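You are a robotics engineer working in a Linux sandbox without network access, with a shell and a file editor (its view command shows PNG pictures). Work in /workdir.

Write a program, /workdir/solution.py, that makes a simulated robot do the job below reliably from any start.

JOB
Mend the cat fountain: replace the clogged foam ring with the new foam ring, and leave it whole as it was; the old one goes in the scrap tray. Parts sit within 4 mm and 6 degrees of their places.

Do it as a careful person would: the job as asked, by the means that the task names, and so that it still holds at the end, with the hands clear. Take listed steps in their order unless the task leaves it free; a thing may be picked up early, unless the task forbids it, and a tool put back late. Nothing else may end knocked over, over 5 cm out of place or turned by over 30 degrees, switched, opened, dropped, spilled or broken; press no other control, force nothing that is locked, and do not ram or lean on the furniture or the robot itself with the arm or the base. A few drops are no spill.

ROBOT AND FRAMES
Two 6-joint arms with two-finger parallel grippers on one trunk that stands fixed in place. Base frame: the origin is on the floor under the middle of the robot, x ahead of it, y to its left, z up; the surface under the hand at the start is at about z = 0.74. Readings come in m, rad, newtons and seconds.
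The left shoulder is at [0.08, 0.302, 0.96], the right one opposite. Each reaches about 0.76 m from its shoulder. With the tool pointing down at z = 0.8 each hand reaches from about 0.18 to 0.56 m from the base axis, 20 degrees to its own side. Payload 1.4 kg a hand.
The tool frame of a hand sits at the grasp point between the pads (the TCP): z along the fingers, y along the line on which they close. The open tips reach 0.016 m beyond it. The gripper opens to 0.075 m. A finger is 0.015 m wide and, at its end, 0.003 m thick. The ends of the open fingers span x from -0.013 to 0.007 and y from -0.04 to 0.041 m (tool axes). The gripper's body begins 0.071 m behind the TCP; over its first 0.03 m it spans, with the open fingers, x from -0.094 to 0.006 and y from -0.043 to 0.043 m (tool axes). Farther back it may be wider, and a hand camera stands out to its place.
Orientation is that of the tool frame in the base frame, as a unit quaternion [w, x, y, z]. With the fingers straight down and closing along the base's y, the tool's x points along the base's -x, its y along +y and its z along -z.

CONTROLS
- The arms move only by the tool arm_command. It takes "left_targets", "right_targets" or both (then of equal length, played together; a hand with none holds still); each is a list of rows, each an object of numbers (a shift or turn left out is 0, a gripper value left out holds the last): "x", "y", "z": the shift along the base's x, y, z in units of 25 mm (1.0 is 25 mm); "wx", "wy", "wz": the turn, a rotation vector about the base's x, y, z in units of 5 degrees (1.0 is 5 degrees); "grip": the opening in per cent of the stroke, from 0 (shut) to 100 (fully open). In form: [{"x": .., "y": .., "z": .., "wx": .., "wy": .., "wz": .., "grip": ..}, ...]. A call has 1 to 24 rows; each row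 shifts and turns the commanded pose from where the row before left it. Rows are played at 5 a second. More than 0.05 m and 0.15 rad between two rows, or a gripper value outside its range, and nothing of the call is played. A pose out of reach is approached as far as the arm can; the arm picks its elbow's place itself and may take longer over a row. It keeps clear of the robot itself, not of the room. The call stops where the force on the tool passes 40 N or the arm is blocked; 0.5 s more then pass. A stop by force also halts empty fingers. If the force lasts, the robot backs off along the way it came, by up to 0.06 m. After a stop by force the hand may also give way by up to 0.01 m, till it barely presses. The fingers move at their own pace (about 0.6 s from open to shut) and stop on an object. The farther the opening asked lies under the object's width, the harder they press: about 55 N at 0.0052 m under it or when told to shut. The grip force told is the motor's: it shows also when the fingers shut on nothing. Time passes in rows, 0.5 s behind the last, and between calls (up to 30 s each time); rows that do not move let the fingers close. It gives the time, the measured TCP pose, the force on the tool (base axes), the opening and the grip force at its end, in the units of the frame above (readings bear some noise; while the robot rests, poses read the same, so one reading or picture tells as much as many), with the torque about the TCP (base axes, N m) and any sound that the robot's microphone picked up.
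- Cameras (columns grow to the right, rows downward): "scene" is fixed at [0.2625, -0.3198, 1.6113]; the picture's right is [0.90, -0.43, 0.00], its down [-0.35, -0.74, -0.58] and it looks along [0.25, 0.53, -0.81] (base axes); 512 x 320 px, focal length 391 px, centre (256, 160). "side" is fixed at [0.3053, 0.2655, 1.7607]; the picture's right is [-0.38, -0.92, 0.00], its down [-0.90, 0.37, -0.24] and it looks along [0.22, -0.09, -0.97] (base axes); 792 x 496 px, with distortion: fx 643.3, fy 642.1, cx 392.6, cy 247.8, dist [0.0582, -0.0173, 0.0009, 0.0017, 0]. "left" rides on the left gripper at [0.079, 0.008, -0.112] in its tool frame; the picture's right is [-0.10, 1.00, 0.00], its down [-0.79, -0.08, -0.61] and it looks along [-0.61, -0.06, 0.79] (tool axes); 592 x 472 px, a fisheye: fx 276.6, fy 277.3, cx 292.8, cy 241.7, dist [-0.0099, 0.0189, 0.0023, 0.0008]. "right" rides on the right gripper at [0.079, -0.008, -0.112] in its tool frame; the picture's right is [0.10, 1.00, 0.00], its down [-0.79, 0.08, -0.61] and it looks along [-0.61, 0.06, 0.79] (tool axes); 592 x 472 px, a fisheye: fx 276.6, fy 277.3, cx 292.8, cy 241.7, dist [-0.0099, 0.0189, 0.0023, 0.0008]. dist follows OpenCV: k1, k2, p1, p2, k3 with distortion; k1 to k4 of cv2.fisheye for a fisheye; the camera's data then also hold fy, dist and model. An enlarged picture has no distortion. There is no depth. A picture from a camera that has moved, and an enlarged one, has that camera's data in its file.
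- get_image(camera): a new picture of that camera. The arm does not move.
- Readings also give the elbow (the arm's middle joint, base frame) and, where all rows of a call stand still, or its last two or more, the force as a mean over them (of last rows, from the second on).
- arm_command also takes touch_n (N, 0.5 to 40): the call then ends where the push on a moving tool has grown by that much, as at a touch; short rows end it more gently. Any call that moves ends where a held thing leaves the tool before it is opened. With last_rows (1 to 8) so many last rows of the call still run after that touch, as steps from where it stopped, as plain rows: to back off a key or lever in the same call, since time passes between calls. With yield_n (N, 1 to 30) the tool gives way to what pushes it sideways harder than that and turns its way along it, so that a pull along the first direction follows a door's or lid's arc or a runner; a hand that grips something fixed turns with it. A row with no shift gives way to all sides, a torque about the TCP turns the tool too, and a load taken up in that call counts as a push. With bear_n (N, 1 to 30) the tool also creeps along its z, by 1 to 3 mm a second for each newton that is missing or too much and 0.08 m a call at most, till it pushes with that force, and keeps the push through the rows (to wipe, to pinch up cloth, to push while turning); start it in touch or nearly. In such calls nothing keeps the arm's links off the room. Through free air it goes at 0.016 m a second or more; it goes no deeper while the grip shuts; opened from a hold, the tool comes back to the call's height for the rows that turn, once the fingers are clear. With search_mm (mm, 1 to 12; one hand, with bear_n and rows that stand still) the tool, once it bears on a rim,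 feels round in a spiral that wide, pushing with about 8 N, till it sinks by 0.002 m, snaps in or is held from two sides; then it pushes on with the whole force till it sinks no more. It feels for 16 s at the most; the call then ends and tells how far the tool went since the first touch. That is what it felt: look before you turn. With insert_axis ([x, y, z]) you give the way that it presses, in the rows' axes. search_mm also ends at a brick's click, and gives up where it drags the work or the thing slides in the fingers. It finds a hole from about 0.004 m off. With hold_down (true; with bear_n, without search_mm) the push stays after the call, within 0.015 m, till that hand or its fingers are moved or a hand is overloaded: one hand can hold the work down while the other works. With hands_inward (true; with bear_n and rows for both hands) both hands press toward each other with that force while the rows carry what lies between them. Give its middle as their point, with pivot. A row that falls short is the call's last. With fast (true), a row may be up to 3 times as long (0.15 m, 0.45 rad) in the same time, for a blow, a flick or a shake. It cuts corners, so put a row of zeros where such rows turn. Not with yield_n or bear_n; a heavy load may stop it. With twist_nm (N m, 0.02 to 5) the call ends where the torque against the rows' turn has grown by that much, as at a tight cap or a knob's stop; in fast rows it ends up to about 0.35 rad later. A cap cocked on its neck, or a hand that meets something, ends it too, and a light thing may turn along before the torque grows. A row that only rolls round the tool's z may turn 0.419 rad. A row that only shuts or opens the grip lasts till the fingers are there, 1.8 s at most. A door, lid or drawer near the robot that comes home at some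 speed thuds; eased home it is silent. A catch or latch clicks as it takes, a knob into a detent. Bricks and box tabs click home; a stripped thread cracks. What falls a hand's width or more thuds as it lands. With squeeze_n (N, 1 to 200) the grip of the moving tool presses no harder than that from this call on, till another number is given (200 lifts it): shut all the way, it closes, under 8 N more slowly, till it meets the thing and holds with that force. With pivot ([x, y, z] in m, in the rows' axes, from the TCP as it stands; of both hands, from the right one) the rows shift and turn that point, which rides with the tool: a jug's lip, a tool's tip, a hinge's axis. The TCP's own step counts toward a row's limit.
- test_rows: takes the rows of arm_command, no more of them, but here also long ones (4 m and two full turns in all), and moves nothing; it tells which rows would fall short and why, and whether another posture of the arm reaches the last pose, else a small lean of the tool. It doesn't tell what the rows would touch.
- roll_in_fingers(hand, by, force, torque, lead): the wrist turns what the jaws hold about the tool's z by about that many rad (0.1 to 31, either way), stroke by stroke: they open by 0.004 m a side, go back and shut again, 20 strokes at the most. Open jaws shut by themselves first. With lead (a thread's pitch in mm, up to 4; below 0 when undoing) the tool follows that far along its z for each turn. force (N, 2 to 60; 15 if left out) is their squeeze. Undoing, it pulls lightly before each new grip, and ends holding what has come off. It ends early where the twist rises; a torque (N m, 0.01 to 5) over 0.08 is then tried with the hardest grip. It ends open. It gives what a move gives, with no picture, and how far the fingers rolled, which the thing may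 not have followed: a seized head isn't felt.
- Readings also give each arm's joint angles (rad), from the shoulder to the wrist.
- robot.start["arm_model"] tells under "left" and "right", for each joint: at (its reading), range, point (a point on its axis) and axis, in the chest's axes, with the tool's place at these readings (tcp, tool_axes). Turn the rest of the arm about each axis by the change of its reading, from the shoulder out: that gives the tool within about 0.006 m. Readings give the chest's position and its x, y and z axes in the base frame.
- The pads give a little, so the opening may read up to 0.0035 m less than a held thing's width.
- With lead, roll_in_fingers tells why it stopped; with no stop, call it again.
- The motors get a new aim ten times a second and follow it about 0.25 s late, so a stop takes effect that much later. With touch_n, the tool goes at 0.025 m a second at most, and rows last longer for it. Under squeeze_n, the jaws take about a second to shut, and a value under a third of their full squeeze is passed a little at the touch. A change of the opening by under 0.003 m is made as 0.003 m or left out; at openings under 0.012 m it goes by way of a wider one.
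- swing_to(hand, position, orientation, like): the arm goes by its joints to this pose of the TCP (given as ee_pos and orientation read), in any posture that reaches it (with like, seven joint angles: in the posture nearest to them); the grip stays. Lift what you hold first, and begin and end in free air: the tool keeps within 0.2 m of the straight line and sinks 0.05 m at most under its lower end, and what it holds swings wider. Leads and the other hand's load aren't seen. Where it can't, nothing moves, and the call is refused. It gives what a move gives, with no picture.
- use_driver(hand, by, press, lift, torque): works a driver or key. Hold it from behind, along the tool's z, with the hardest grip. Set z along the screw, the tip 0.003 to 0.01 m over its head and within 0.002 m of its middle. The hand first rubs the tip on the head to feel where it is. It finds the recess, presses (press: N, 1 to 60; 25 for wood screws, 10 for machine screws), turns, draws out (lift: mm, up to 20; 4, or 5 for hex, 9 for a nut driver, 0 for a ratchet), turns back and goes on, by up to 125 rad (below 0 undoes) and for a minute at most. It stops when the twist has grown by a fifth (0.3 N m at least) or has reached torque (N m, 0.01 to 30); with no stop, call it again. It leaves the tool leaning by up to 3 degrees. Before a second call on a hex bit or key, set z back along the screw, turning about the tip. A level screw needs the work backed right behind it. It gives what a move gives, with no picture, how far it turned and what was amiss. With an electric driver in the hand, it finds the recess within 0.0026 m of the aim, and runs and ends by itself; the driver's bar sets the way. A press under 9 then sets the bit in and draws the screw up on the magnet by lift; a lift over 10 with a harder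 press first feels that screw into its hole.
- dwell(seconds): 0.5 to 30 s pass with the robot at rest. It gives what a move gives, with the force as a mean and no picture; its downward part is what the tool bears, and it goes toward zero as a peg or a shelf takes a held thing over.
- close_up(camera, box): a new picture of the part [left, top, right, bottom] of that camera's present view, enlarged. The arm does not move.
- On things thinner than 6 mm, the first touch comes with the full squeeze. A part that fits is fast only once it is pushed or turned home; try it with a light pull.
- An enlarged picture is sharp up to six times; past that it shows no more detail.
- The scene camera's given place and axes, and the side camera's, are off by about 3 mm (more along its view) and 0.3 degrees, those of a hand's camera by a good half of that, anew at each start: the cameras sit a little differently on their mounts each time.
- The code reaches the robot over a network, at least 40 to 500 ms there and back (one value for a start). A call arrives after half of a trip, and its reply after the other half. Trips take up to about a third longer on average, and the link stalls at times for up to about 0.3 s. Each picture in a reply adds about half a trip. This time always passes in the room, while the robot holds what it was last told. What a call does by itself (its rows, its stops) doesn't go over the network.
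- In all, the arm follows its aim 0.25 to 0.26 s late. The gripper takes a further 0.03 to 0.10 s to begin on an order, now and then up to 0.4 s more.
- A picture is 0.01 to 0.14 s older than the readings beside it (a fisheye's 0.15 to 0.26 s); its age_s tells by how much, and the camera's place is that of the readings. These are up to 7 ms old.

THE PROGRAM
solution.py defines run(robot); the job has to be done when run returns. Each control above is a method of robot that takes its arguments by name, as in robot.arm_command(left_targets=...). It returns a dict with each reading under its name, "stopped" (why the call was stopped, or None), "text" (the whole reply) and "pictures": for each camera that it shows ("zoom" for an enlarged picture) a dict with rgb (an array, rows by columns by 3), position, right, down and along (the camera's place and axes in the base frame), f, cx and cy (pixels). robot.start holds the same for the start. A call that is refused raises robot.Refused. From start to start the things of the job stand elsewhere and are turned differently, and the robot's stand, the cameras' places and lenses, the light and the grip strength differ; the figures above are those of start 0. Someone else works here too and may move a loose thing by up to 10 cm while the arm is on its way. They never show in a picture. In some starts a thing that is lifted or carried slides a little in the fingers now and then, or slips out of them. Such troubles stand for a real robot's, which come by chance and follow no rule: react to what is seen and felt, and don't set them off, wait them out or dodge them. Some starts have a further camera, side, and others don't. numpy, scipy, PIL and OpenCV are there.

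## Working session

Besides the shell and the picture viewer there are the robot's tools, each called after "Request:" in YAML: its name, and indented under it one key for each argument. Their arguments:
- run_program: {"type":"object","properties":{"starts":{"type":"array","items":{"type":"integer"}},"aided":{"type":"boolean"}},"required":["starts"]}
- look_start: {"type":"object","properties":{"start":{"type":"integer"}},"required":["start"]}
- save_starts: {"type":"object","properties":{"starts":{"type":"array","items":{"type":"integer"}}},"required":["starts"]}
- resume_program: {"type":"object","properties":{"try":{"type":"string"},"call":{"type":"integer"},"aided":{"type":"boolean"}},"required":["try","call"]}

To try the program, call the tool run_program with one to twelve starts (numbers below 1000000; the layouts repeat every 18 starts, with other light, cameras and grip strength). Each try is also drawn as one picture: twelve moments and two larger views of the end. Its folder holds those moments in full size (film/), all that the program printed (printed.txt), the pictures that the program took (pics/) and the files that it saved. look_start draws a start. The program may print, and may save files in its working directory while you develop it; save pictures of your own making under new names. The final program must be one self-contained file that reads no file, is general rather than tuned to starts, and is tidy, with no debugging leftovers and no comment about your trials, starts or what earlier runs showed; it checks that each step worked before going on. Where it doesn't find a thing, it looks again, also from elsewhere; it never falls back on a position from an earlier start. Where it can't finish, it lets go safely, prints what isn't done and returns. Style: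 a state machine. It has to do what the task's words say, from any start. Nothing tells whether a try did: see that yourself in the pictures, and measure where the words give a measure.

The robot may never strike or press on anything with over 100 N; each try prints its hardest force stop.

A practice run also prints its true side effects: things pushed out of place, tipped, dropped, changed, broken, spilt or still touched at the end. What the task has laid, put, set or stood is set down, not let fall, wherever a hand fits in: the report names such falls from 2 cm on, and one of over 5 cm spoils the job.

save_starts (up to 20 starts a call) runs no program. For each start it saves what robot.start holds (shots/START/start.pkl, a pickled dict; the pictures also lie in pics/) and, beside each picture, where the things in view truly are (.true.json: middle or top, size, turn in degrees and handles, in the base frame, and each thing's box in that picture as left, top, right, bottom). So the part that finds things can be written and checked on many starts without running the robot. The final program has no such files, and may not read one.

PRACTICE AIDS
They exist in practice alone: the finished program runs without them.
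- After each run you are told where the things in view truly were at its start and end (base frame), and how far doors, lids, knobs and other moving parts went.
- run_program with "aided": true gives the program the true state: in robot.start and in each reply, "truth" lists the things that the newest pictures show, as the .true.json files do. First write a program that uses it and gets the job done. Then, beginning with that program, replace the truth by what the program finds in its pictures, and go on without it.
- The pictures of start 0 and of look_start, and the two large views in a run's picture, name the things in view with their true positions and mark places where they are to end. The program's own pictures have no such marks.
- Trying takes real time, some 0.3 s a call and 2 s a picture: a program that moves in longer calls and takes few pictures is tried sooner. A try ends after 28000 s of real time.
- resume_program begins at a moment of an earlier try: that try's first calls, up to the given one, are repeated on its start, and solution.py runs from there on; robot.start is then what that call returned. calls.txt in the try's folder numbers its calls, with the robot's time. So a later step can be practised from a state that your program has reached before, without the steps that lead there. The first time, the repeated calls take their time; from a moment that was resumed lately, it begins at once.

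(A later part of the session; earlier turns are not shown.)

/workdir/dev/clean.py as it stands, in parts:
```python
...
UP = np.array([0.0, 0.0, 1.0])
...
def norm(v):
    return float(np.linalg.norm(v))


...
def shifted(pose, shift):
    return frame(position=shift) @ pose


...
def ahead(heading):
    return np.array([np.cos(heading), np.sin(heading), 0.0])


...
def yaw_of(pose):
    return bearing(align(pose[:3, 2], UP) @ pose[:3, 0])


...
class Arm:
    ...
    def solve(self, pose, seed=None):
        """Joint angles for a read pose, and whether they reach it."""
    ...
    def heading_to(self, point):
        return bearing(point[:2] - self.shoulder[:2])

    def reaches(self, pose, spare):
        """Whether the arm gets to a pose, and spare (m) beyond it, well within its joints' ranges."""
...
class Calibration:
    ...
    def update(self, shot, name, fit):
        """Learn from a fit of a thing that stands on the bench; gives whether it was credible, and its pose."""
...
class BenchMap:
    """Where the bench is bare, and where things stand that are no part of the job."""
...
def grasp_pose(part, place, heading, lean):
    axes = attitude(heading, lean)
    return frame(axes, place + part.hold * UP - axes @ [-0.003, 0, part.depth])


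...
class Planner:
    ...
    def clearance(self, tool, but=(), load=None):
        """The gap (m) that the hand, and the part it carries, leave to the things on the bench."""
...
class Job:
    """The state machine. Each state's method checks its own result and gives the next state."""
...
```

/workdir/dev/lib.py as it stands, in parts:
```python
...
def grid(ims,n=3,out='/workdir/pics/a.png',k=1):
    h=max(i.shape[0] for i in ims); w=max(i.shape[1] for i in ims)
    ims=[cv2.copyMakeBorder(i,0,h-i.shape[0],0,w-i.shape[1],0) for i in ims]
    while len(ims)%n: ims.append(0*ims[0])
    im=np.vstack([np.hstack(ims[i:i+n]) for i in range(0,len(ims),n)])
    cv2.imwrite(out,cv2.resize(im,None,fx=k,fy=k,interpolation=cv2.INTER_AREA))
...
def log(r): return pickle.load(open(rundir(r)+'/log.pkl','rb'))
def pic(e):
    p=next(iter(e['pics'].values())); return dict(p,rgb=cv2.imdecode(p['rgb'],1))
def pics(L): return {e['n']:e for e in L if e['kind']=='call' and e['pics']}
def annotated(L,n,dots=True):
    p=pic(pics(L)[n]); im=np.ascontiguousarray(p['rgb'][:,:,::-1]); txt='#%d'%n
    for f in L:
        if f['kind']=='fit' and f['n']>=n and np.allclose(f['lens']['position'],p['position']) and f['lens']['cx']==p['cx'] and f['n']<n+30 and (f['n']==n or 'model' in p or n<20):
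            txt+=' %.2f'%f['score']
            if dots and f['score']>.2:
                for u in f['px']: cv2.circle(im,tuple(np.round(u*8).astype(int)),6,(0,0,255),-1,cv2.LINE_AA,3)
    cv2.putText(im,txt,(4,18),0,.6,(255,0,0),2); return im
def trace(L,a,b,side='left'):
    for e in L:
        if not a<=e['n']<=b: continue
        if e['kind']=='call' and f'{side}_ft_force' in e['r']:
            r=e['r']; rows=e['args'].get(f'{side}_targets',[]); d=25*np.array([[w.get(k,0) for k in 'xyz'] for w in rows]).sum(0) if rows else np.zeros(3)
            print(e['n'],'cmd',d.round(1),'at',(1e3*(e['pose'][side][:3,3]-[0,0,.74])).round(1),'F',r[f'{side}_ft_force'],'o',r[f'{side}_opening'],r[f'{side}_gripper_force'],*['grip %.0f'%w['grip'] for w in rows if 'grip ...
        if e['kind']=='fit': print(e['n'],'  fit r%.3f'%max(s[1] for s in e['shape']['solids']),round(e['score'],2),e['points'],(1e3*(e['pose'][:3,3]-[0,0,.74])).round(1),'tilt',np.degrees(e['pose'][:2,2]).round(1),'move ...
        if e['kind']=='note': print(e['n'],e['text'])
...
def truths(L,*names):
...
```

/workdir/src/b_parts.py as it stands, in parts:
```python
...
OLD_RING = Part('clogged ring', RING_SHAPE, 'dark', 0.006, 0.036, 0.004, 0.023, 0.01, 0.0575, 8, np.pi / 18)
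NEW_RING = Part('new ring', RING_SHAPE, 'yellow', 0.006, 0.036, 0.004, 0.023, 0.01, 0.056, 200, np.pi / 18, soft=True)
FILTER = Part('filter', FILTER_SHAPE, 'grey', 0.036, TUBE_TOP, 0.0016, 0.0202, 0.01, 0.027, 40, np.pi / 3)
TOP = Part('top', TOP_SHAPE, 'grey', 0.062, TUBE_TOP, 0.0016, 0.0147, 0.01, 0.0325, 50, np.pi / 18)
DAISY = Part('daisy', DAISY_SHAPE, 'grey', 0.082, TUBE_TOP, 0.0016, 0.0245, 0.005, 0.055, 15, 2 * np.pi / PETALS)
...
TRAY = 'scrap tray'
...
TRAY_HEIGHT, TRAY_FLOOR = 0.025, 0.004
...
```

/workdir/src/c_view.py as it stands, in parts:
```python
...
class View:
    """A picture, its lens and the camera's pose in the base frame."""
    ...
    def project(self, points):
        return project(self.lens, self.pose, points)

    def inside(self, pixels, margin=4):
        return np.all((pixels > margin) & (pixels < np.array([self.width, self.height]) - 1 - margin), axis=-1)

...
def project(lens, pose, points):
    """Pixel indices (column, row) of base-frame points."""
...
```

View /workdir/runs/018_start0/film.png

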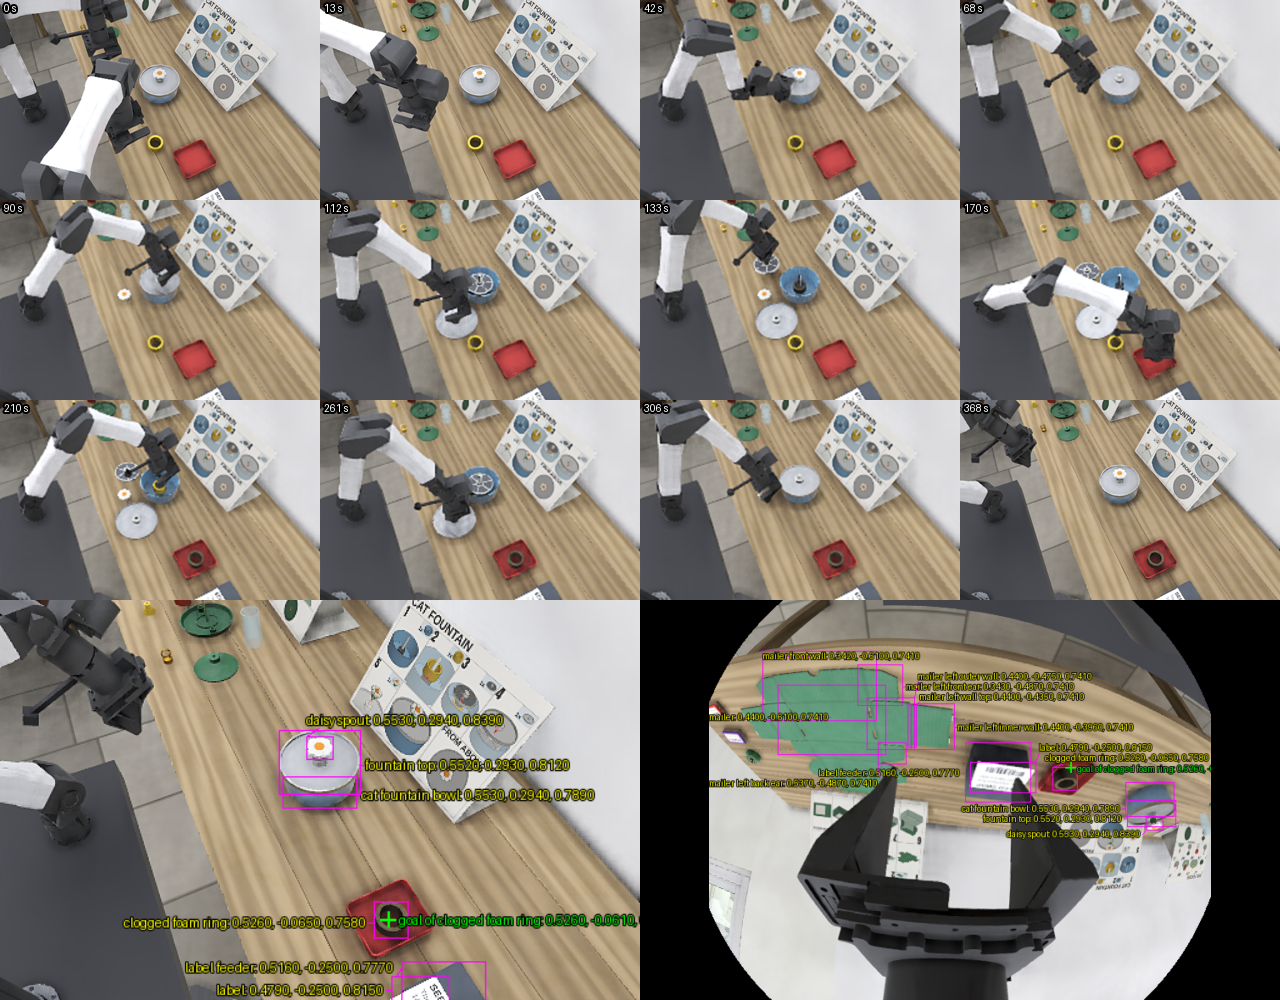

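Request:
run_program:
  starts: [2,3,4,5,6,7]
  aided: true

```text
start 2: the program ran to its end; ended at 400 s after 362 calls; force stops 1, the hardest at 40 N; side effects: none; picture: runs/019_start2/film.png
truly, at the start (base frame, m): cat fountain bowl middle [0.39, 0.286, 0.789], turned -46.0 degrees; new foam ring middle [0.588, 0.2, 0.754], turned -70.0 degrees; fountain top middle [0.39, 0.286, 0.812], turned -46.0 degrees; daisy spout middle [0.39, 0.286, 0.839], turned -46.0 degrees; scrap top [0.525, -0.01, 0.744], turned -90.0 degrees; label middle [0.479, -0.2, 0.815], turned -90.0 degrees; mailer left inner wall middle [0.44, -0.346, 0.741], turned to 0.0 degrees (shut 90.0, open 0.0); mailer left wall top middle [0.44, -0.385, 0.741], turned to -0.0 degrees (shut 90.0, open 0.0); label feeder middle [0.516, -0.2, 0.777], turned -90.0 degrees; mailer left outer wall middle [0.44, -0.425, 0.741], turned to 0.0 degrees (shut 90.0, open 0.0); mailer left front ear middle [0.343, -0.437, 0.741], turned to -0.0 degrees (shut 90.0, open 0.0); mailer left back ear middle [0.537, -0.437, 0.741], turned to 0.0 degrees (shut 90.0, open 0.0); mailer middle [0.44, -0.56, 0.741], turned -90.0 degrees; mailer front wall middle [0.342, -0.56, 0.741], turned to 0.0 degrees (shut 90.0, open 0.0); mailer left lid wing middle [0.635, -0.446, 0.741], turned to 0.0 degrees (shut 90.0, open 0.0); mailer back wall middle [0.538, -0.56, 0.741], turned to -0.0 degrees (shut 90.0, open 0.0)
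truly, at the end (base frame, m): cat fountain bowl middle [0.39, 0.286, 0.789], turned -46.0 degrees; new foam ring middle [0.391, 0.286, 0.76], turned -65.0 degrees; fountain top middle [0.389, 0.286, 0.812], turned -46.0 degrees; daisy spout middle [0.39, 0.286, 0.839], turned -47.0 degrees; clogged foam ring middle [0.521, -0.017, 0.758], turned -78.0 degrees; scrap top [0.525, -0.01, 0.744], turned -90.0 degrees; mailer left front ear middle [0.343, -0.437, 0.741], turned to -0.0 degrees (shut 90.0, open 0.0); mailer left wall top middle [0.44, -0.385, 0.741], turned to -0.0 degrees (shut 90.0, open 0.0); mailer left inner wall middle [0.44, -0.346, 0.741], turned to 0.0 degrees (shut 90.0, open 0.0); mailer front wall middle [0.342, -0.56, 0.741], turned to 0.0 degrees (shut 90.0, open 0.0); mailer left outer wall middle [0.44, -0.425, 0.741], turned to 0.0 degrees (shut 90.0, open 0.0); label middle [0.479, -0.2, 0.815], turned -90.0 degrees; mailer middle [0.44, -0.56, 0.741], turned -90.0 degrees; label feeder middle [0.516, -0.2, 0.777], turned -90.0 degrees; mailer left back ear middle [0.537, -0.437, 0.741], turned to 0.0 degrees (shut 90.0, open 0.0); mailer right front ear middle [0.343, -0.683, 0.741], turned to -0.0 degrees (shut 90.0, open 0.0)
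truly, parts that move: mailer left inner wall turns from 90 (shut) to 0 (open) degrees: 0 at the start, 0 to 0 on the way, 0 at the end; mailer left wall top turns from 90 (shut) to 0 (open) degrees: -0 at the start, -0 to -0 on the way, -0 at the end; mailer left outer wall turns from 90 (shut) to 0 (open) degrees: 0 at the start, 0 to 0 on the way, 0 at the end; mailer left front ear turns from 90 (shut) to 0 (open) degrees: -0 at the start, -0 to -0 on the way, -0 at the end; mailer left back ear turns from 90 (shut) to 0 (open) degrees: 0 at the start, 0 to 0 on the way, 0 at the end; mailer front wall turns from 90 (shut) to 0 (open) degrees: 0 at the start, 0 to 0 on the way, 0 at the end; mailer left lid wing turns from 90 (shut) to 0 (open) degrees: 0 at the start, 0 to 0 on the way, 0 at the end; mailer back wall turns from 90 (shut) to 0 (open) degrees: -0 at the start, -0 to -0 on the way, -0 at the end
survey daisy #0-15 t14 cpu16.6 
  #31  heard: pop
loosen daisy #15-33 t55 cpu2.7 
take daisy #33-49 t74 cpu2.8 left h-3 l20 [0.54 0.36]
park daisy #49-63 t89 cpu1.4 
take top #63-81 t107 cpu1.7 left h-3 l20 [0.36  0.085]
park top #81-94 t121 cpu1.1 
take filter #94-114 t142 cpu1.6 left h-3 l20 [0.45  0.455]
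park filter #114-131 t158 cpu1.3 
take clogged ring #131-154 t183 cpu1.7 left h-3 l28 
scrap clogged ring #154-167 t198 cpu0.6 
  #178 stopped in row 1 (left hand): the held thing left the tool; the commanded pose is now the measured one
take new ring #167-183 t214 cpu1.4 left h-11 l20 
fit new ring #183-208 t239 cpu2.4 
take filter #208-222 t254 cpu1.5 left h20 l20 
fit filter #222-267 t296 cpu4.5 
take top #267-282 t312 cpu1.5 left h-35 l20 
fit top #282-301 t331 cpu3.0 
take daisy #301-316 t348 cpu2.2 left h-8 l20 
fit daisy #316-338 t370 cpu3.6 
  #358 stopped in row 2 (left hand): the force on the tool passed its limit at 40 N (the readings are from after the stop); the commanded pose is now the measured one heard: snap
press  #338-361 t397 cpu1.3 
check  #361-362 t400 cpu0.0

start 3: the program ran to its end; ended at 169 s after 133 calls; force stops 0; side effects: none; picture: runs/019_start3/film.png
truly, at the start (base frame, m): cat fountain bowl middle [0.432, 0.141, 0.789], turned -41.0 degrees; new foam ring middle [0.553, -0.089, 0.754], turned -134.0 degrees; fountain top middle [0.432, 0.141, 0.812], turned -41.0 degrees; daisy spout middle [0.432, 0.141, 0.839], turned -41.0 degrees; scrap top [0.696, -0.025, 0.744], turned -45.0 degrees
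truly, at the end (base frame, m): cat fountain bowl middle [0.431, 0.141, 0.789], turned -41.0 degrees; new foam ring middle [0.553, -0.089, 0.754], turned -134.0 degrees; carbon filter middle [0.421, 0.324, 0.751], turned -12.0 degrees; fountain top middle [0.42, 0.514, 0.75], turned 9.0 degrees; daisy spout middle [0.53, 0.273, 0.756], turned -11.0 degrees; clogged foam ring middle [0.431, 0.141, 0.76], turned -41.0 degrees; scrap top [0.696, -0.025, 0.744], turned -45.0 degrees; leaflet middle [0.713, 0.36, 0.873], turned -30.0 degrees; rain roof middle [0.074, 0.513, 0.758], turned 45.0 degrees; seed tube middle [0.127, 0.643, 0.79], turned 45.0 degrees
survey daisy #0-15 t15 cpu17.0 
  #31  heard: pop
loosen daisy #15-33 t57 cpu2.8 
take daisy #33-50 t77 cpu3.0 left h-23 l20 [0.53 0.27]
park daisy #50-65 t93 cpu1.5 
take top #65-83 t113 cpu1.7 left h-23 l20 [0.42 0.51]
park top #83-97 t129 cpu1.1 
take filter #97-118 t153 cpu1.6 left h-24 l20 [0.42  0.325]
park filter #118-133 t169 cpu1.0 
  TROUBLE #133 no way was found to move the clogged ring
take clogged ring #133-133 t169 cpu50.7 left h-24 l20 [0.42  0.325]
Not done: no way was found to move the clogged ring
recover clogged ring #133-133 t169 cpu0.0

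start 4: the program ran to its end; ended at 439 s after 378 calls; force stops 1, the hardest at 40 N; side effects: none; picture: runs/019_start4/film.png
truly, at the start (base frame, m): cat fountain bowl middle [0.544, 0.243, 0.789], turned -103.0 degrees; new foam ring middle [0.44, -0.009, 0.754], turned 20.0 degrees; fountain top middle [0.544, 0.243, 0.812], turned -103.0 degrees; daisy spout middle [0.544, 0.243, 0.839], turned -103.0 degrees; scrap top [0.625, 0.033, 0.744], turned 92.0 degrees; scrap tray middle [0.625, 0.033, 0.752], turned 92.0 degrees
truly, at the end (base frame, m): cat fountain bowl middle [0.544, 0.242, 0.789], turned -103.0 degrees; new foam ring middle [0.543, 0.242, 0.76], turned 81.0 degrees; fountain top middle [0.544, 0.242, 0.812], turned -105.0 degrees; daisy spout middle [0.544, 0.242, 0.839], turned -101.0 degrees; clogged foam ring middle [0.626, 0.028, 0.758], turned -122.0 degrees; scrap top [0.626, 0.032, 0.744], turned 92.0 degrees; mailer left front ear middle [0.443, -0.537, 0.741], turned to -0.0 degrees (shut 90.0, open 0.0); label middle [0.579, -0.3, 0.815], turned -90.0 degrees; mailer left inner wall middle [0.54, -0.446, 0.741], turned to 0.0 degrees (shut 90.0, open 0.0); mailer left wall top middle [0.54, -0.485, 0.741], turned to -0.0 degrees (shut 90.0, open 0.0); mailer left outer wall middle [0.54, -0.525, 0.741], turned to 0.0 degrees (shut 90.0, open 0.0)
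truly, parts that move: mailer left front ear turns from 90 (shut) to 0 (open) degrees: -0 at the start, -0 to -0 on the way, -0 at the end; mailer left inner wall turns from 90 (shut) to 0 (open) degrees: 0 at the start, 0 to 0 on the way, 0 at the end; mailer left wall top turns from 90 (shut) to 0 (open) degrees: -0 at the start, -0 to -0 on the way, -0 at the end; mailer left outer wall turns from 90 (shut) to 0 (open) degrees: 0 at the start, 0 to 0 on the way, 0 at the end
survey daisy #0-15 t15 cpu16.3 
  #32  heard: pop
loosen daisy #15-34 t58 cpu2.8 
take daisy #34-50 t78 cpu3.8 left h-7 l20 [0.42 0.6 ]
park daisy #50-63 t93 cpu1.5 
take top #63-82 t118 cpu4.3 left h-7 l28 [0.59  0.535]
park top #82-100 t137 cpu1.0 
take filter #100-121 t160 cpu1.5 left h-7 l20 [0.465 0.405]
park filter #121-137 t177 cpu1.0 
take clogged ring #137-164 t206 cpu1.8 left h-7 l42 
scrap clogged ring #164-179 t223 cpu0.5 
take new ring #179-194 t238 cpu1.2 left h-69 l20 
fit new ring #194-219 t265 cpu3.6 
take filter #219-233 t281 cpu1.5 left h15 l20 
fit filter #233-271 t317 cpu3.5 
take top #271-288 t336 cpu1.7 left h24 l28 
fit top #288-313 t362 cpu2.9 
take daisy #313-327 t379 cpu2.0 left h-30 l20 
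fit daisy #327-352 t405 cpu3.6 
  #374 stopped in row 2 (left hand): the force on the tool passed its limit at 40 N (the readings are from after the stop); the commanded pose is now the measured one heard: snap
press  #352-377 t436 cpu1.3 
check  #377-378 t439 cpu0.0

start 5: the program ran to its end; ended at 242 s after 225 calls; force stops 0; side effects: none; picture: runs/019_start5/film.png
truly, at the start (base frame, m): cat fountain bowl middle [0.447, 0.286, 0.789], turned -108.0 degrees; new foam ring middle [0.338, -0.045, 0.754], turned 28.0 degrees; fountain top middle [0.447, 0.286, 0.812], turned -108.0 degrees; daisy spout middle [0.447, 0.286, 0.839], turned -108.0 degrees; scrap top [0.463, -0.03, 0.744], turned 88.0 degrees; scrap tray middle [0.463, -0.03, 0.752], turned 88.0 degrees; label middle [0.479, -0.3, 0.815], turned -90.0 degrees; label feeder middle [0.516, -0.3, 0.777], turned -90.0 degrees
truly, at the end (base frame, m): cat fountain bowl middle [0.447, 0.286, 0.789], turned -108.0 degrees; new foam ring middle [0.448, 0.286, 0.76], turned 63.0 degrees; carbon filter middle [0.447, 0.48, 0.751], turned -84.0 degrees; fountain top middle [0.357, 0.116, 0.75], turned -145.0 degrees; daisy spout middle [0.568, 0.401, 0.756], turned -105.0 degrees; clogged foam ring middle [0.463, -0.034, 0.758], turned -146.0 degrees; scrap top [0.463, -0.031, 0.744], turned 88.0 degrees; rain roof middle [0.465, 0.71, 0.758], turned 0.0 degrees; label middle [0.479, -0.3, 0.815], turned -90.0 degrees; mailer left front ear middle [0.343, -0.537, 0.741], turned to -0.0 degrees (shut 90.0, open 0.0); seed tube middle [0.595, 0.765, 0.79], turned 0.0 degrees; mailer left inner wall middle [0.44, -0.446, 0.741], turned to 0.0 degrees (shut 90.0,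 open 0.0); eye nut middle [0.356, 0.79, 0.761], turned 0.0 degrees; mailer left wall top middle [0.44, -0.485, 0.741], turned to -0.0 degrees (shut 90.0, open 0.0); label feeder middle [0.516, -0.3, 0.777], turned -90.0 degrees; mailer left outer wall middle [0.44, -0.525, 0.741], turned to 0.0 degrees (shut 90.0, open 0.0)
truly, parts that move: mailer left front ear turns from 90 (shut) to 0 (open) degrees: -0 at the start, -0 to -0 on the way, -0 at the end; mailer left inner wall turns from 90 (shut) to 0 (open) degrees: 0 at the start, 0 to 0 on the way, 0 at the end; mailer left wall top turns from 90 (shut) to 0 (open) degrees: -0 at the start, -0 to -0 on the way, -0 at the end; mailer left outer wall turns from 90 (shut) to 0 (open) degrees: 0 at the start, 0 to 0 on the way, 0 at the end; mailer front wall turns from 90 (shut) to 0 (open) degrees: 0 at the start, 0 to 0 on the way, 0 at the end; mailer left back ear turns from 90 (shut) to 0 (open) degrees: 0 at the start, 0 to 0 on the way, 0 at the end
survey daisy #0-15 t13 cpu18.1 
  #30  heard: pop
loosen daisy #15-32 t53 cpu2.8 
take daisy #32-51 t73 cpu2.8 left h-1 l20 [0.56  0.405]
park daisy #51-65 t87 cpu1.4 
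take top #65-84 t104 cpu1.7 left h-1 l20 [0.35 0.12]
park top #84-98 t118 cpu1.1 
take filter #98-119 t138 cpu1.7 left h-1 l20 [0.44  0.475]
park filter #119-134 t153 cpu0.9 
take clogged ring #134-157 t176 cpu1.4 left h-2 l20 
scrap clogged ring #157-170 t190 cpu0.5 
take new ring #170-185 t203 cpu1.3 left h-37 l20 
fit new ring #185-209 t224 cpu3.1 
take filter #209-224 t240 cpu1.3 left h26 l20 
  #225 stopped in row 4 (left hand): the held thing left the tool; the commanded pose is now the measured one
  TROUBLE #225 stopped in row 4 (left hand): the held thing left the tool; the commanded pose is now the measured one
fit filter #224-225 t242 cpu0.0 
Not done: stopped in row 4 (left hand): the held thing left the tool; the commanded pose is now the measured one
recover filter #225-225 t242 cpu0.0

start 6: the program ran to its end; ended at 474 s after 376 calls; force stops 0; side effects: none; picture: runs/019_start6/film.png
truly, at the start (base frame, m): cat fountain bowl middle [0.48, 0.386, 0.789], turned -94.0 degrees; new foam ring middle [0.39, 0.134, 0.754], turned 37.0 degrees; fountain top middle [0.48, 0.386, 0.812], turned -94.0 degrees; daisy spout middle [0.48, 0.386, 0.839], turned -94.0 degrees; scrap top [0.475, -0.01, 0.744], turned -90.0 degrees; label middle [0.429, -0.2, 0.815], turned -90.0 degrees; mailer left inner wall middle [0.39, -0.346, 0.741], turned to 0.0 degrees (shut 90.0, open 0.0); label feeder middle [0.466, -0.2, 0.777], turned -90.0 degrees; mailer left wall top middle [0.39, -0.385, 0.741], turned to -0.0 degrees (shut 90.0, open 0.0); mailer left outer wall middle [0.39, -0.425, 0.741], turned to 0.0 degrees (shut 90.0, open 0.0); mailer left back ear middle [0.487, -0.437, 0.741], turned to 0.0 degrees (shut 90.0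, open 0.0); mailer left front ear middle [0.293, -0.437, 0.741], turned to -0.0 degrees (shut 90.0, open 0.0); mailer left lid wing middle [0.585, -0.446, 0.741], turned to 0.0 degrees (shut 90.0, open 0.0); mailer middle [0.39, -0.56, 0.741], turned -90.0 degrees; mailer back wall middle [0.488, -0.56, 0.741], turned to -0.0 degrees (shut 90.0, open 0.0); mailer front wall middle [0.292, -0.56, 0.741], turned to 0.0 degrees (shut 90.0, open 0.0)
truly, at the end (base frame, m): cat fountain bowl middle [0.48, 0.387, 0.789], turned -94.0 degrees; new foam ring middle [0.481, 0.387, 0.76], turned 77.0 degrees; fountain top middle [0.481, 0.387, 0.812], turned -100.0 degrees; daisy spout middle [0.48, 0.387, 0.839], turned -94.0 degrees; clogged foam ring middle [0.477, -0.013, 0.758], turned -145.0 degrees; scrap top [0.475, -0.01, 0.744], turned -90.0 degrees; mailer left front ear middle [0.293, -0.437, 0.741], turned to -0.0 degrees (shut 90.0, open 0.0); mailer left inner wall middle [0.39, -0.346, 0.741], turned to 0.0 degrees (shut 90.0, open 0.0); mailer left wall top middle [0.39, -0.385, 0.741], turned to -0.0 degrees (shut 90.0, open 0.0); mailer left outer wall middle [0.39, -0.425, 0.741], turned to 0.0 degrees (shut 90.0, open 0.0); label middle [0.429, -0.2, 0.815], turned -90.0 degrees; mailer front wall middle [0.292, -0.56, 0.741], turned to 0.0 degrees (shut 90.0, open 0.0); mailer middle [0.39, -0.56, 0.741], turned -90.0 degrees; label feeder middle [0.466, -0.2, 0.777], turned -90.0 degrees; mailer left back ear middle [0.487, -0.437, 0.741], turned to 0.0 degrees (shut 90.0, open 0.0); mailer right front ear middle [0.293, -0.683, 0.741], turned to -0.0 degrees (shut 90.0, open 0.0)
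truly, parts that move: mailer left inner wall turns from 90 (shut) to 0 (open) degrees: 0 at the start, 0 to 0 on the way, 0 at the end; mailer left wall top turns from 90 (shut) to 0 (open) degrees: -0 at the start, -0 to -0 on the way, -0 at the end; mailer left outer wall turns from 90 (shut) to 0 (open) degrees: 0 at the start, 0 to 0 on the way, 0 at the end; mailer left back ear turns from 90 (shut) to 0 (open) degrees: 0 at the start, 0 to 0 on the way, 0 at the end; mailer left front ear turns from 90 (shut) to 0 (open) degrees: -0 at the start, -0 to -0 on the way, -0 at the end; mailer left lid wing turns from 90 (shut) to 0 (open) degrees: 0 at the start, 0 to 0 on the way, 0 at the end; mailer back wall turns from 90 (shut) to 0 (open) degrees: -0 at the start, -0 to -0 on the way, -0 at the end; mailer front wall turns from 90 (shut) to 0 (open) degrees: 0 at the start, 0 to 0 on the way, 0 at the end
survey daisy #0-15 t16 cpu16.7 
  #31  heard: pop
loosen daisy #15-33 t61 cpu2.7 
take daisy #33-50 t83 cpu3.0 left h12 l20 [0.355 0.265]
park daisy #50-65 t101 cpu1.3 
take top #65-83 t122 cpu1.8 left h12 l20 [0.51 0.19]
park top #83-101 t144 cpu1.1 
take filter #101-123 t170 cpu1.6 left h12 l20 [0.39 0.56]
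park filter #123-138 t188 cpu0.9 
take clogged ring #138-162 t216 cpu1.5 left h12 l20 
scrap clogged ring #162-174 t234 cpu0.5 
  #185 stopped in row 1 (left hand): the held thing left the tool; the commanded pose is now the measured one
take new ring #174-189 t250 cpu1.3 left h-28 l20 
fit new ring #189-212 t276 cpu2.6 
take filter #212-227 t296 cpu1.4 left h40 l20 
fit filter #227-261 t332 cpu3.6 
take top #261-276 t351 cpu1.5 left h-14 l20 
fit top #276-315 t394 cpu4.6 
take daisy #315-328 t411 cpu2.0 left h-7 l20 
fit daisy #328-349 t435 cpu3.6 
  #371  heard: snap
press  #349-375 t471 cpu1.4 
check  #375-376 t474 cpu0.0

start 7: the program ran to its end; ended at 393 s after 396 calls; force stops 0; side effects: none; picture: runs/019_start7/film.png
truly, at the start (base frame, m): cat fountain bowl middle [0.562, 0.282, 0.789], turned -112.0 degrees; new foam ring middle [0.444, -0.021, 0.754], turned -119.0 degrees; fountain top middle [0.562, 0.282, 0.812], turned -112.0 degrees; daisy spout middle [0.562, 0.282, 0.839], turned -112.0 degrees; scrap top [0.575, -0.01, 0.744], turned -90.0 degrees; label middle [0.529, -0.2, 0.815], turned -90.0 degrees; scrap tray middle [0.575, -0.01, 0.752], turned -90.0 degrees; label feeder middle [0.566, -0.2, 0.777], turned -90.0 degrees
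truly, at the end (base frame, m): cat fountain bowl middle [0.562, 0.282, 0.789], turned -112.0 degrees; new foam ring middle [0.562, 0.283, 0.76], turned -77.0 degrees; fountain top middle [0.562, 0.283, 0.812], turned -112.0 degrees; daisy spout middle [0.562, 0.282, 0.839], turned -111.0 degrees; clogged foam ring middle [0.587, -0.034, 0.758], turned -142.0 degrees; scrap top [0.576, -0.014, 0.744], turned -90.0 degrees; mailer left front ear middle [0.393, -0.437, 0.741], turned to -0.0 degrees (shut 90.0, open 0.0); mailer left inner wall middle [0.49, -0.346, 0.741], turned to 0.0 degrees (shut 90.0, open 0.0); mailer front wall middle [0.392, -0.56, 0.741], turned to 0.0 degrees (shut 90.0, open 0.0); mailer left wall top middle [0.49, -0.385, 0.741], turned to -0.0 degrees (shut 90.0, open 0.0); mailer left outer wall middle [0.49, -0.425, 0.741], turned to 0.0 degrees (shut 90.0, open 0.0); label middle [0.529, -0.2, 0.815], turned -90.0 degrees; mailer middle [0.49, -0.56, 0.741], turned -90.0 degrees; label feeder middle [0.566, -0.2, 0.777], turned -90.0 degrees; mailer right front ear middle [0.393, -0.683, 0.741], turned to -0.0 degrees (shut 90.0, open 0.0); mailer left back ear middle [0.587, -0.437, 0.741], turned to 0.0 degrees (shut 90.0, open 0.0)
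truly, parts that move: mailer left front ear turns from 90 (shut) to 0 (open) degrees: -0 at the start, -0 to -0 on the way, -0 at the end; mailer front wall turns from 90 (shut) to 0 (open) degrees: 0 at the start, 0 to 0 on the way, 0 at the end; mailer left inner wall turns from 90 (shut) to 0 (open) degrees: 0 at the start, 0 to 0 on the way, 0 at the end; mailer left wall top turns from 90 (shut) to 0 (open) degrees: -0 at the start, -0 to -0 on the way, -0 at the end; mailer left outer wall turns from 90 (shut) to 0 (open) degrees: 0 at the start, 0 to 0 on the way, 0 at the end; mailer right front ear turns from 90 (shut) to 0 (open) degrees: -0 at the start, -0 to -0 on the way, -0 at the end; mailer left back ear turns from 90 (shut) to 0 (open) degrees: 0 at the start, 0 to 0 on the way, 0 at the end
survey daisy #0-15 t13 cpu16.0 
  #33  heard: pop
loosen daisy #15-35 t55 cpu2.7 
take daisy #35-54 t75 cpu3.1 left h-1 l20 [0.39  0.265]
park daisy #54-69 t89 cpu1.6 
take top #69-92 t110 cpu1.8 left h-1 l20 [0.445 0.475]
park top #92-107 t124 cpu1.1 
take filter #107-129 t145 cpu1.6 left h-1 l20 [0.45 0.14]
park filter #129-144 t159 cpu0.9 
take clogged ring #144-168 t182 cpu1.7 left h-1 l35 
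scrap clogged ring #168-181 t196 cpu0.4 
take new ring #181-198 t210 cpu1.4 left h-40 l20 
fit new ring #198-222 t231 cpu2.3 
take filter #222-239 t248 cpu1.5 left h-22 l20 
fit filter #239-284 t283 cpu4.5 
take top #284-299 t298 cpu1.5 left h25 l20 
fit top #299-320 t316 cpu3.0 
take daisy #320-334 t331 cpu2.2 left h-6 l20 
fit daisy #334-368 t359 cpu5.9 
  #391  heard: snap
press  #368-395 t389 cpu1.2 
check  #395-396 t393 cpu0.0
```

```bash
cd /workdir && python3 - <<'E'
exec(open('/workdir/dev/lib.py').read())
L=log('19:5'); trace(L,220,225); truths(L,'filter')
print([e['r']['text'][-400:] for e in L if e['kind']=='call' and e['n']==225])
print([(e['n'],(1e3*(e['pose']-e['expected'])[:3,3]).round(1)) for e in L if e['kind']=='fit' and e['slack'][3]==.1])
L=log('19:2'); trace(L,345,361)
for s in (2,3,4,5,6,7):
    L=log(f'19:{s}'); end=[e for e in L if e['kind']=='end'][0]; T=[t for t in L[-1]['start']['truth'] if t['name']=='scrap'][0]
    print(s,end['tray'][:2,3]-T['top'][:2],np.degrees(yaw_of(end['tray'])).round(),T['yaw'],np.degrees(end['state'][:6]).round(1),end['state'][18])
ims=[]
for s in (2,3,4,5,6,7):
    L=log(f'19:{s}'); room,gap=[e for e in L if e['kind']=='end'][0]['map']
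    im=np.dstack([np.uint8(np.clip(room*2500,0,255))+0,np.uint8(room>0)*120,np.uint8(gap==0)*255])[::-1,::-1]; ims.append(cv2.resize(im,None,fx=2,fy=2))
grid(ims,2)
E
```

```text
220 cmd [-0.1 -0.   9.9] at [431.4 479.8  29.2] F [-3.1, -0.9, -0.3] o 0.0253 32.5 
221 cmd [ 2.4  1.4 10.1] at [429.7 479.4  36.2] F [0.8, 0.8, -2.1] o 0.0253 32.2 
222 cmd [ 4.1  1.7 10.1] at [434.  481.2  46.6] F [1.5, 1.0, -3.2] o 0.0253 32.6 
223 cmd [-0.2 -0.   8.3] at [434.  481.9  54.1] F [0.0, -0.1, -2.6] o 0.0253 32.0 
224   fit r0.058 0.78 533 [440.1 484.4  27.2] tilt [-0.1 -0.4] moved [-0.7 -1.   0.1]
224 take filter #209-224 t240 cpu1.3 left h26 l20 
224 STATE fit filter
225 cmd [  -0.4 -194.9   92.2] at [438.5 472.8 146.7] F [2.0, 1.3, -1.5] o 0.0 22.2 stopped in row 4 (left hand): the held thing left the tool; the commanded pose is now the measured one
225   #225 stopped in row 4 (left hand): the held thing left the tool; the commanded pose is now the measured one
225   TROUBLE #225 stopped in row 4 (left hand): the held thing left the tool; the commanded pose is now the measured one
225 fit filter #224-225 t242 cpu0.0 
225 STATE recover filter
225 recover filter #225-225 t242 cpu0.0 
84 carbon filter (0.447, 0.286, 0.787) -108.0 0
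119 carbon filter (0.447, 0.286, 0.867) -107.0 0
121 carbon filter (0.451, 0.469, 0.804) -81.0 1
134 carbon filter (0.445, 0.481, 0.751) -82.0 0
224 carbon filter (0.446, 0.48, 0.777) -86.0 0
["t_gripper_force: 0.0\nright_joint angles: [-0.461, -0.667, 0.0, 2.217, 1.14, 1.363, -0.41]\nright_elbow: [-0.0679, -0.236, 1.1671]\nleft joints allow a turn about the tool's z of: [2.269, -1.92]\nchest position: [-0.0002, 0.0001, 0.9599]\nchest axes: [[1.0, 0.0, 0.0], [0.0, 1.0, 0.0], [0.0, 0.0, 1.0]]\nstopped in row 4 (left hand): the held thing left the tool; the commanded pose is now the measured one"]
[(51, array([ 1.4, -0.1,  2. ])), (53, array([-0.4,  0.3,  0.5])), (84, array([ 0.8, -0.2, -0.2])), (86, array([0.7, 0.7, 0.2])), (119, array([-0.1, -0.7, -0.5])), (121, array([-0.2, -0.1,  0.2])), (157, array([ 0. ,  0. , -0.1])), (159, array([ 0.6, -0.1, -0. ])), (185, array([ 1.1, -0.6, -1.6])), (187, array([-0.2, -0.3, -0.2])), (190, array([-0.3,  0. ,  0.1])), (193, array([ 0.1,  0.1, -0.1])), (224, array([-0.7, -1. ,  0.1]))]
345 cmd [-0.2  0.4 -6. ] at [387.4 284.7 137. ] F [0.6, -0.5, 0.5] o 0.0269 0.0 
346 cmd [ 0.2  0.4 -6. ] at [387.1 284.9 131.5] F [0.4, -0.9, 0.6] o 0.0269 0.1 
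347 cmd [ 0.5  0.2 -4. ] at [387.7 285.1 129.4] F [-0.2, 0.1, 2.6] o 0.0269 0.1 
348 cmd [-0.1 -0.  -3. ] at [387.8 285.1 129.3] F [-0.3, -0.8, 4.7] o 0.0269 0.1 
349 cmd [-0.2 -0.  -3. ] at [388.  285.1 129. ] F [-1.9, -1.0, 6.2] o 0.0269 0.0 
350 cmd [-0.4 -0.  -3. ] at [388.1 284.9 129. ] F [-1.7, 0.2, 8.6] o 0.0269 0.0 
351 cmd [ 1.1 -0.  10.5] at [388.2 284.9 129.8] F [-0.3, -0.6, 1.0] o 0.0269 0.0 
352 cmd [-3.1 -0.1 -3.7] at [388.1 285.1 129.6] F [1.8, 0.2, 3.5] o 0.0269 0.1 
353 cmd [-3.2 -0.1 -3.7] at [387.9 285.  129.3] F [0.1, 0.1, 5.4] o 0.0269 0.0 
354 cmd [-3.2 -0.1 -3.6] at [387.8 285.1 128.8] F [1.4, -0.3, 7.9] o 0.0269 0.0 
355 cmd [-3.3 -0.1 -3.6] at [387.7 284.9 128.6] F [-1.5, 0.0, 10.4] o 0.0269 0.1 
356 cmd [-3.3 -0.1 -3.5] at [387.5 285.1 128.3] F [-1.5, -0.5, 11.3] o 0.0269 0.0 
357 cmd [-3.4 -0.1 -3.4] at [386.9 284.8 127.5] F [-0.4, -1.1, 13.3] o 0.0269 0.0 
358 cmd [-3.4 -0.1 -3.4] at [387.8 284.8 128.3] F [-0.2, 0.0, 1.1] o 0.0269 0.1 stopped in row 2 (left hand): the force on the tool passed its limit at 40 N (the readings are from after the stop); the commanded pose is now the measured one
358   #358 stopped in row 2 (left hand): the force on the tool passed its limit at 40 N (the readings are from after the stop); the commanded pose is now the measured one heard: snap
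359 cmd [0.4 0.8 1.8] at [387.9 285.3 128.4] F [-1.3, 0.4, -0.5] o 0.0269 0.1 
360 cmd [ 0.1 -0.  20. ] at [385.  285.5 144.4] F [-0.2, -0.4, -1.7] o 0.0269 0.0 
361 cmd [ 3.  -0.2 19.9] at [389.1 284.7 166.9] F [-0.3, 0.8, -1.8] o 0.0269 0.1 
361 press  #338-361 t397 cpu1.3 
361 STATE check 
2 [-0.0025 -0.0075] 90.0 -90.0 [-0.7 -0.9  0.1 -0.5 -1.6  2.4] 0.7408246649881889
3 [ 0.0015 -0.0025] 135.0 -45.0 [-0.1 -0.8  0.2 -0.9 -0.9  1.5] 0.7393861709816713
4 [-0.0025 -0.0055] 90.0 92.0 [ 0.2 -1.7  1.  -0.5  0.8  2.8] 0.7412678834045376
5 [-0.0081 -0.0014] 86.0 88.0 [-0.1 -0.7  0.1  1.5  0.1 -4.9] 0.7417210477804331
6 [-0.0175 -0.0025] 90.0 -90.0 [ 0.2 -0.8  0.4  3.4  1.2  4.4] 0.7433367592112572
7 [ 0.0025 -0.0125] 90.0 -90.0 [ 0.3 -1.3  1.1  1.9  2.5 -1.4] 0.7422933867768968
```

View /workdir/pics/a.png

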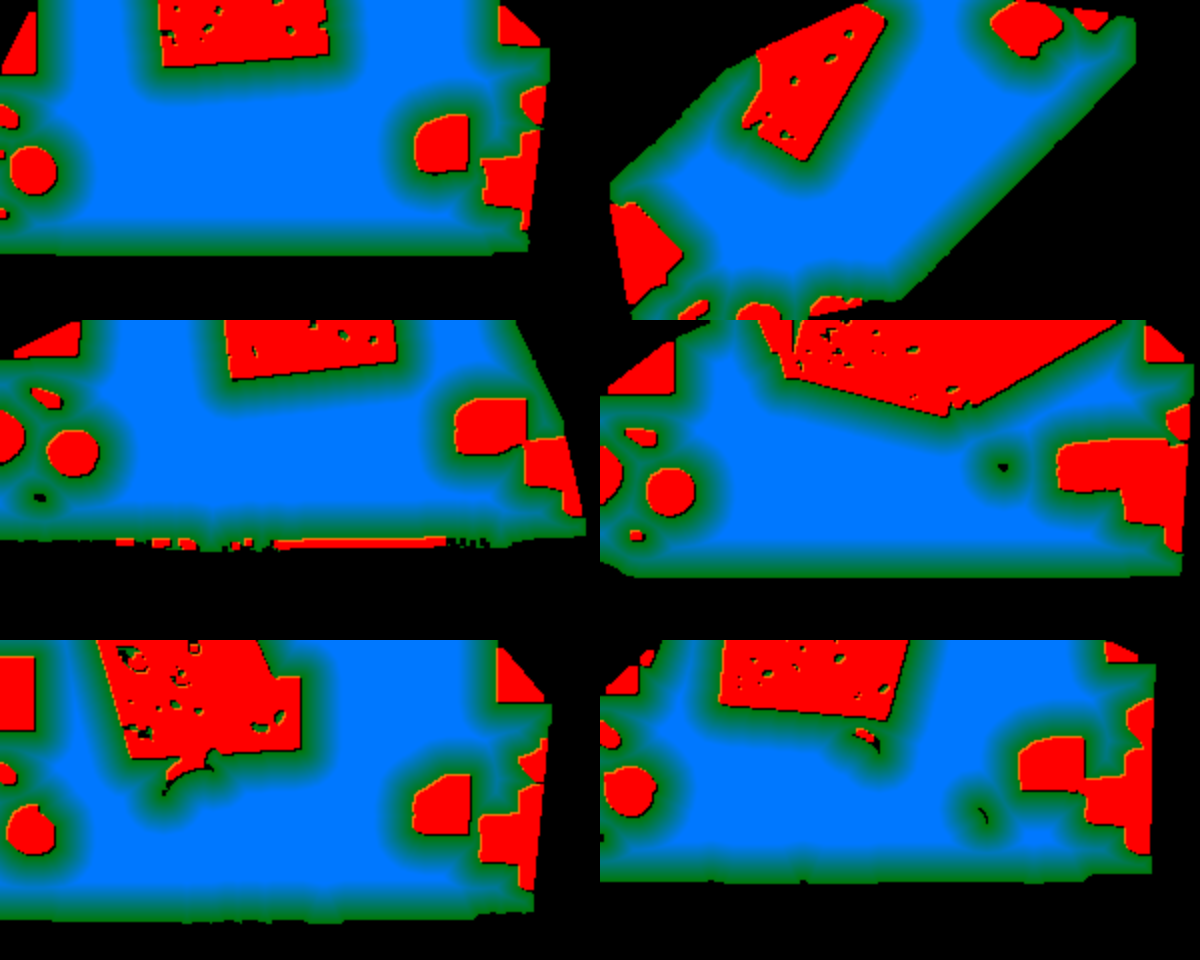

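View /workdir/runs/019_start3/film.png

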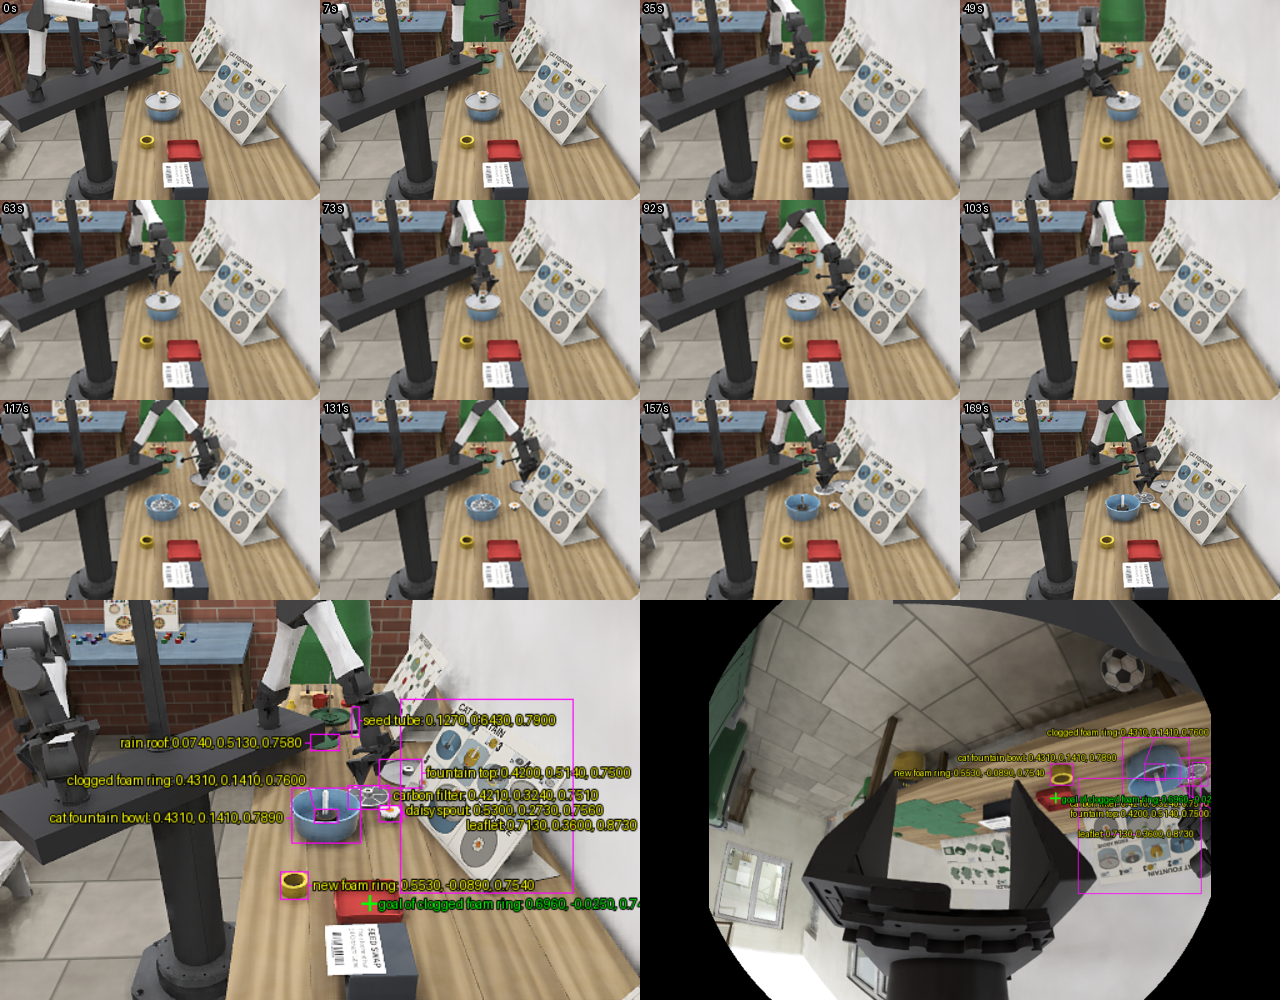

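```bash
cd /workdir && cat >> dev/lib.py <<'E'
class _R: pass
def rebuild(L):
    r=_R(); r.start=L[-1]['start']; j=Job(r); end=[e for e in L if e['kind']=='end'][0]; sc=j.scene
    sc.calibration.state=end['state'].copy(); j.left.errors=end['state'][:9]; j.right.errors=end['state'][9:18]
    sc.tray=end['tray']; sc.map=BenchMap.__new__(BenchMap); sc.map.room,sc.map.gap=end['map']
    for e in L:
        if e['kind']=='call': j.link.readings.update(e['r'])
    return j
E
python3 - <<'E'
exec(open('/workdir/dev/lib.py').read())
L=log('19:3'); j=rebuild(L); sc=j.scene; P=j.planner; sc.stack=[OLD_RING]; sc.loose=[NEW_RING,FILTER,TOP,DAISY]
m=sc.tray[:3,3]+TRAY_FLOOR*UP
for arm in (j.left,j.right):
  print(arm.side,norm((m-arm.shoulder)[:2]))
  for lean in (45,49,53,57):
    h=arm.heading_to(m); out=[]
    for short in (0,.01,.02,.03,.04):
        t=grasp_pose(OLD_RING,m-short*ahead(h),h,np.radians(lean))
        out.append((short,round(P.clearance(t,(OLD_RING,TRAY)),3),arm.reaches(t,0),arm.reaches(t,.008),arm.reaches(shifted(t,.05*UP),.0056)))
    print(lean,[(a,float(b),int(c),int(d),int(e)) for a,b,c,d,e in out])
arm=j.right
for r in np.arange(.64,.72,.01):
    t=grasp_pose(OLD_RING,np.r_[arm.shoulder[:2],.744]+r*ahead(.4),.4,np.radians(49)); q,ok=arm.solve(t,np.array([-.4, 0.5, 1.5, 0.7, np.pi / 2, 0])); print(round(r,2),ok,q)
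print(arm.limits)
E
```

```text
left 0.7165979903677467
45 [(0, 0.029, 0, 0, 0), (0.01, 0.029, 0, 0, 0), (0.02, 0.029, 0, 0, 0), (0.03, 0.025, 0, 0, 0), (0.04, 0.016, 1, 0, 0)]
49 [(0, 0.019, 0, 0, 0), (0.01, 0.019, 0, 0, 0), (0.02, 0.019, 1, 0, 0), (0.03, 0.019, 1, 1, 1), (0.04, 0.014, 1, 1, 1)]
53 [(0, 0.009, 0, 0, 0), (0.01, 0.009, 1, 0, 0), (0.02, 0.009, 1, 1, 1), (0.03, 0.009, 1, 1, 1), (0.04, 0.009, 1, 1, 1)]
57 [(0, -0.002, 1, 0, 1), (0.01, -0.002, 1, 1, 1), (0.02, -0.002, 1, 1, 1), (0.03, -0.002, 1, 1, 1), (0.04, -0.002, 1, 1, 1)]
right 0.6933975234918393
45 [(0, 0.001, 0, 0, 0), (0.01, 0.001, 0, 0, 0), (0.02, 0.001, 1, 1, 1), (0.03, 0.001, 1, 1, 1), (0.04, 0.001, 1, 1, 1)]
49 [(0, -0.009, 1, 0, 0), (0.01, -0.009, 1, 1, 1), (0.02, -0.009, 1, 1, 1), (0.03, -0.009, 1, 1, 1), (0.04, -0.009, 1, 1, 1)]
53 [(0, -0.019, 1, 1, 1), (0.01, -0.019, 1, 1, 1), (0.02, -0.019, 1, 1, 1), (0.03, -0.019, 1, 1, 1), (0.04, -0.019, 1, 1, 1)]
57 [(0, -0.027, 1, 1, 1), (0.01, -0.027, 1, 1, 1), (0.02, -0.027, 1, 1, 1), (0.03, -0.027, 1, 1, 1), (0.04, -0.027, 1, 1, 1)]
0.64 True [ 0.4003  1.0979  1.1997 -0.0113  1.5708 -0.    ]
0.65 True [ 0.4003  1.1405  1.1124  0.0334  1.5708 -0.    ]
0.66 True [ 0.4003  1.1881  1.0147  0.0835  1.5708 -0.    ]
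0.67 True [ 0.4003  1.2419  0.9045  0.1399  1.5708 -0.    ]
0.68 True [ 0.4003  1.3061  0.7731  0.2072  1.5708 -0.    ]
0.69 True [ 0.4003  1.3921  0.5971  0.2972  1.5708 -0.    ]
0.7 False [ 0.4003  1.5553  0.2633  0.4674  1.5708 -0.    ]
0.71 False [ 0.4003  1.6671  0.0349  0.5836  1.5708 -0.    ]
[[-2.5831 -1.5359  0.0349 -1.5359  0.0349 -2.0595]
 [ 3.0194  2.0595  3.0543  1.5359  3.1067  2.0595]]
```

```bash
cd /workdir && python3 - <<'E'
exec(open('/workdir/dev/lib.py').read())
ims=[]
for s,n in ((2,11),(7,13),(6,13),(4,13)):
    L=log(f'19:{s}'); P=pics(L); j=rebuild(L)
    for m in P:
        if m>15: break
        p=pic(P[m]); v=View(p); u=v.project(j.scene.tray[:3,3])[0]
        if v.inside(u,40) and 'model' in p and m>10:
            x,y=u.astype(int); c=cv2.copyMakeBorder(v.rgb,100,100,100,100,0)[y+40:y+160,x+40:x+160]; ims.append(cv2.resize(c[:,:,::-1],None,fx=3,fy=3,interpolation=cv2.INTER_CUBIC))
L=log('19:7'); P=pics(L); print([n for n in P if 160<n<200]); ims+=[cv2.resize(annotated(L,n),(360,360)) for n in P if 168<n<190]
grid(ims[-12:],4)
print([t for t in L[-1]['start']['truth'] if 'scrap' in t['name']])
E
```

```text
[168, 170, 184, 188, 198]
[{'name': 'scrap', 'top': [0.575, -0.01, 0.744], 'size': [0.104, 0.124], 'yaw': -90.0}, {'name': 'scrap tray', 'centre': [0.575, -0.01, 0.752], 'size': [0.11, 0.13, 0.025], 'yaw': -90.0, 'tilt': 0, 'foot_top_z': [0.74, 0.765]}]
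```

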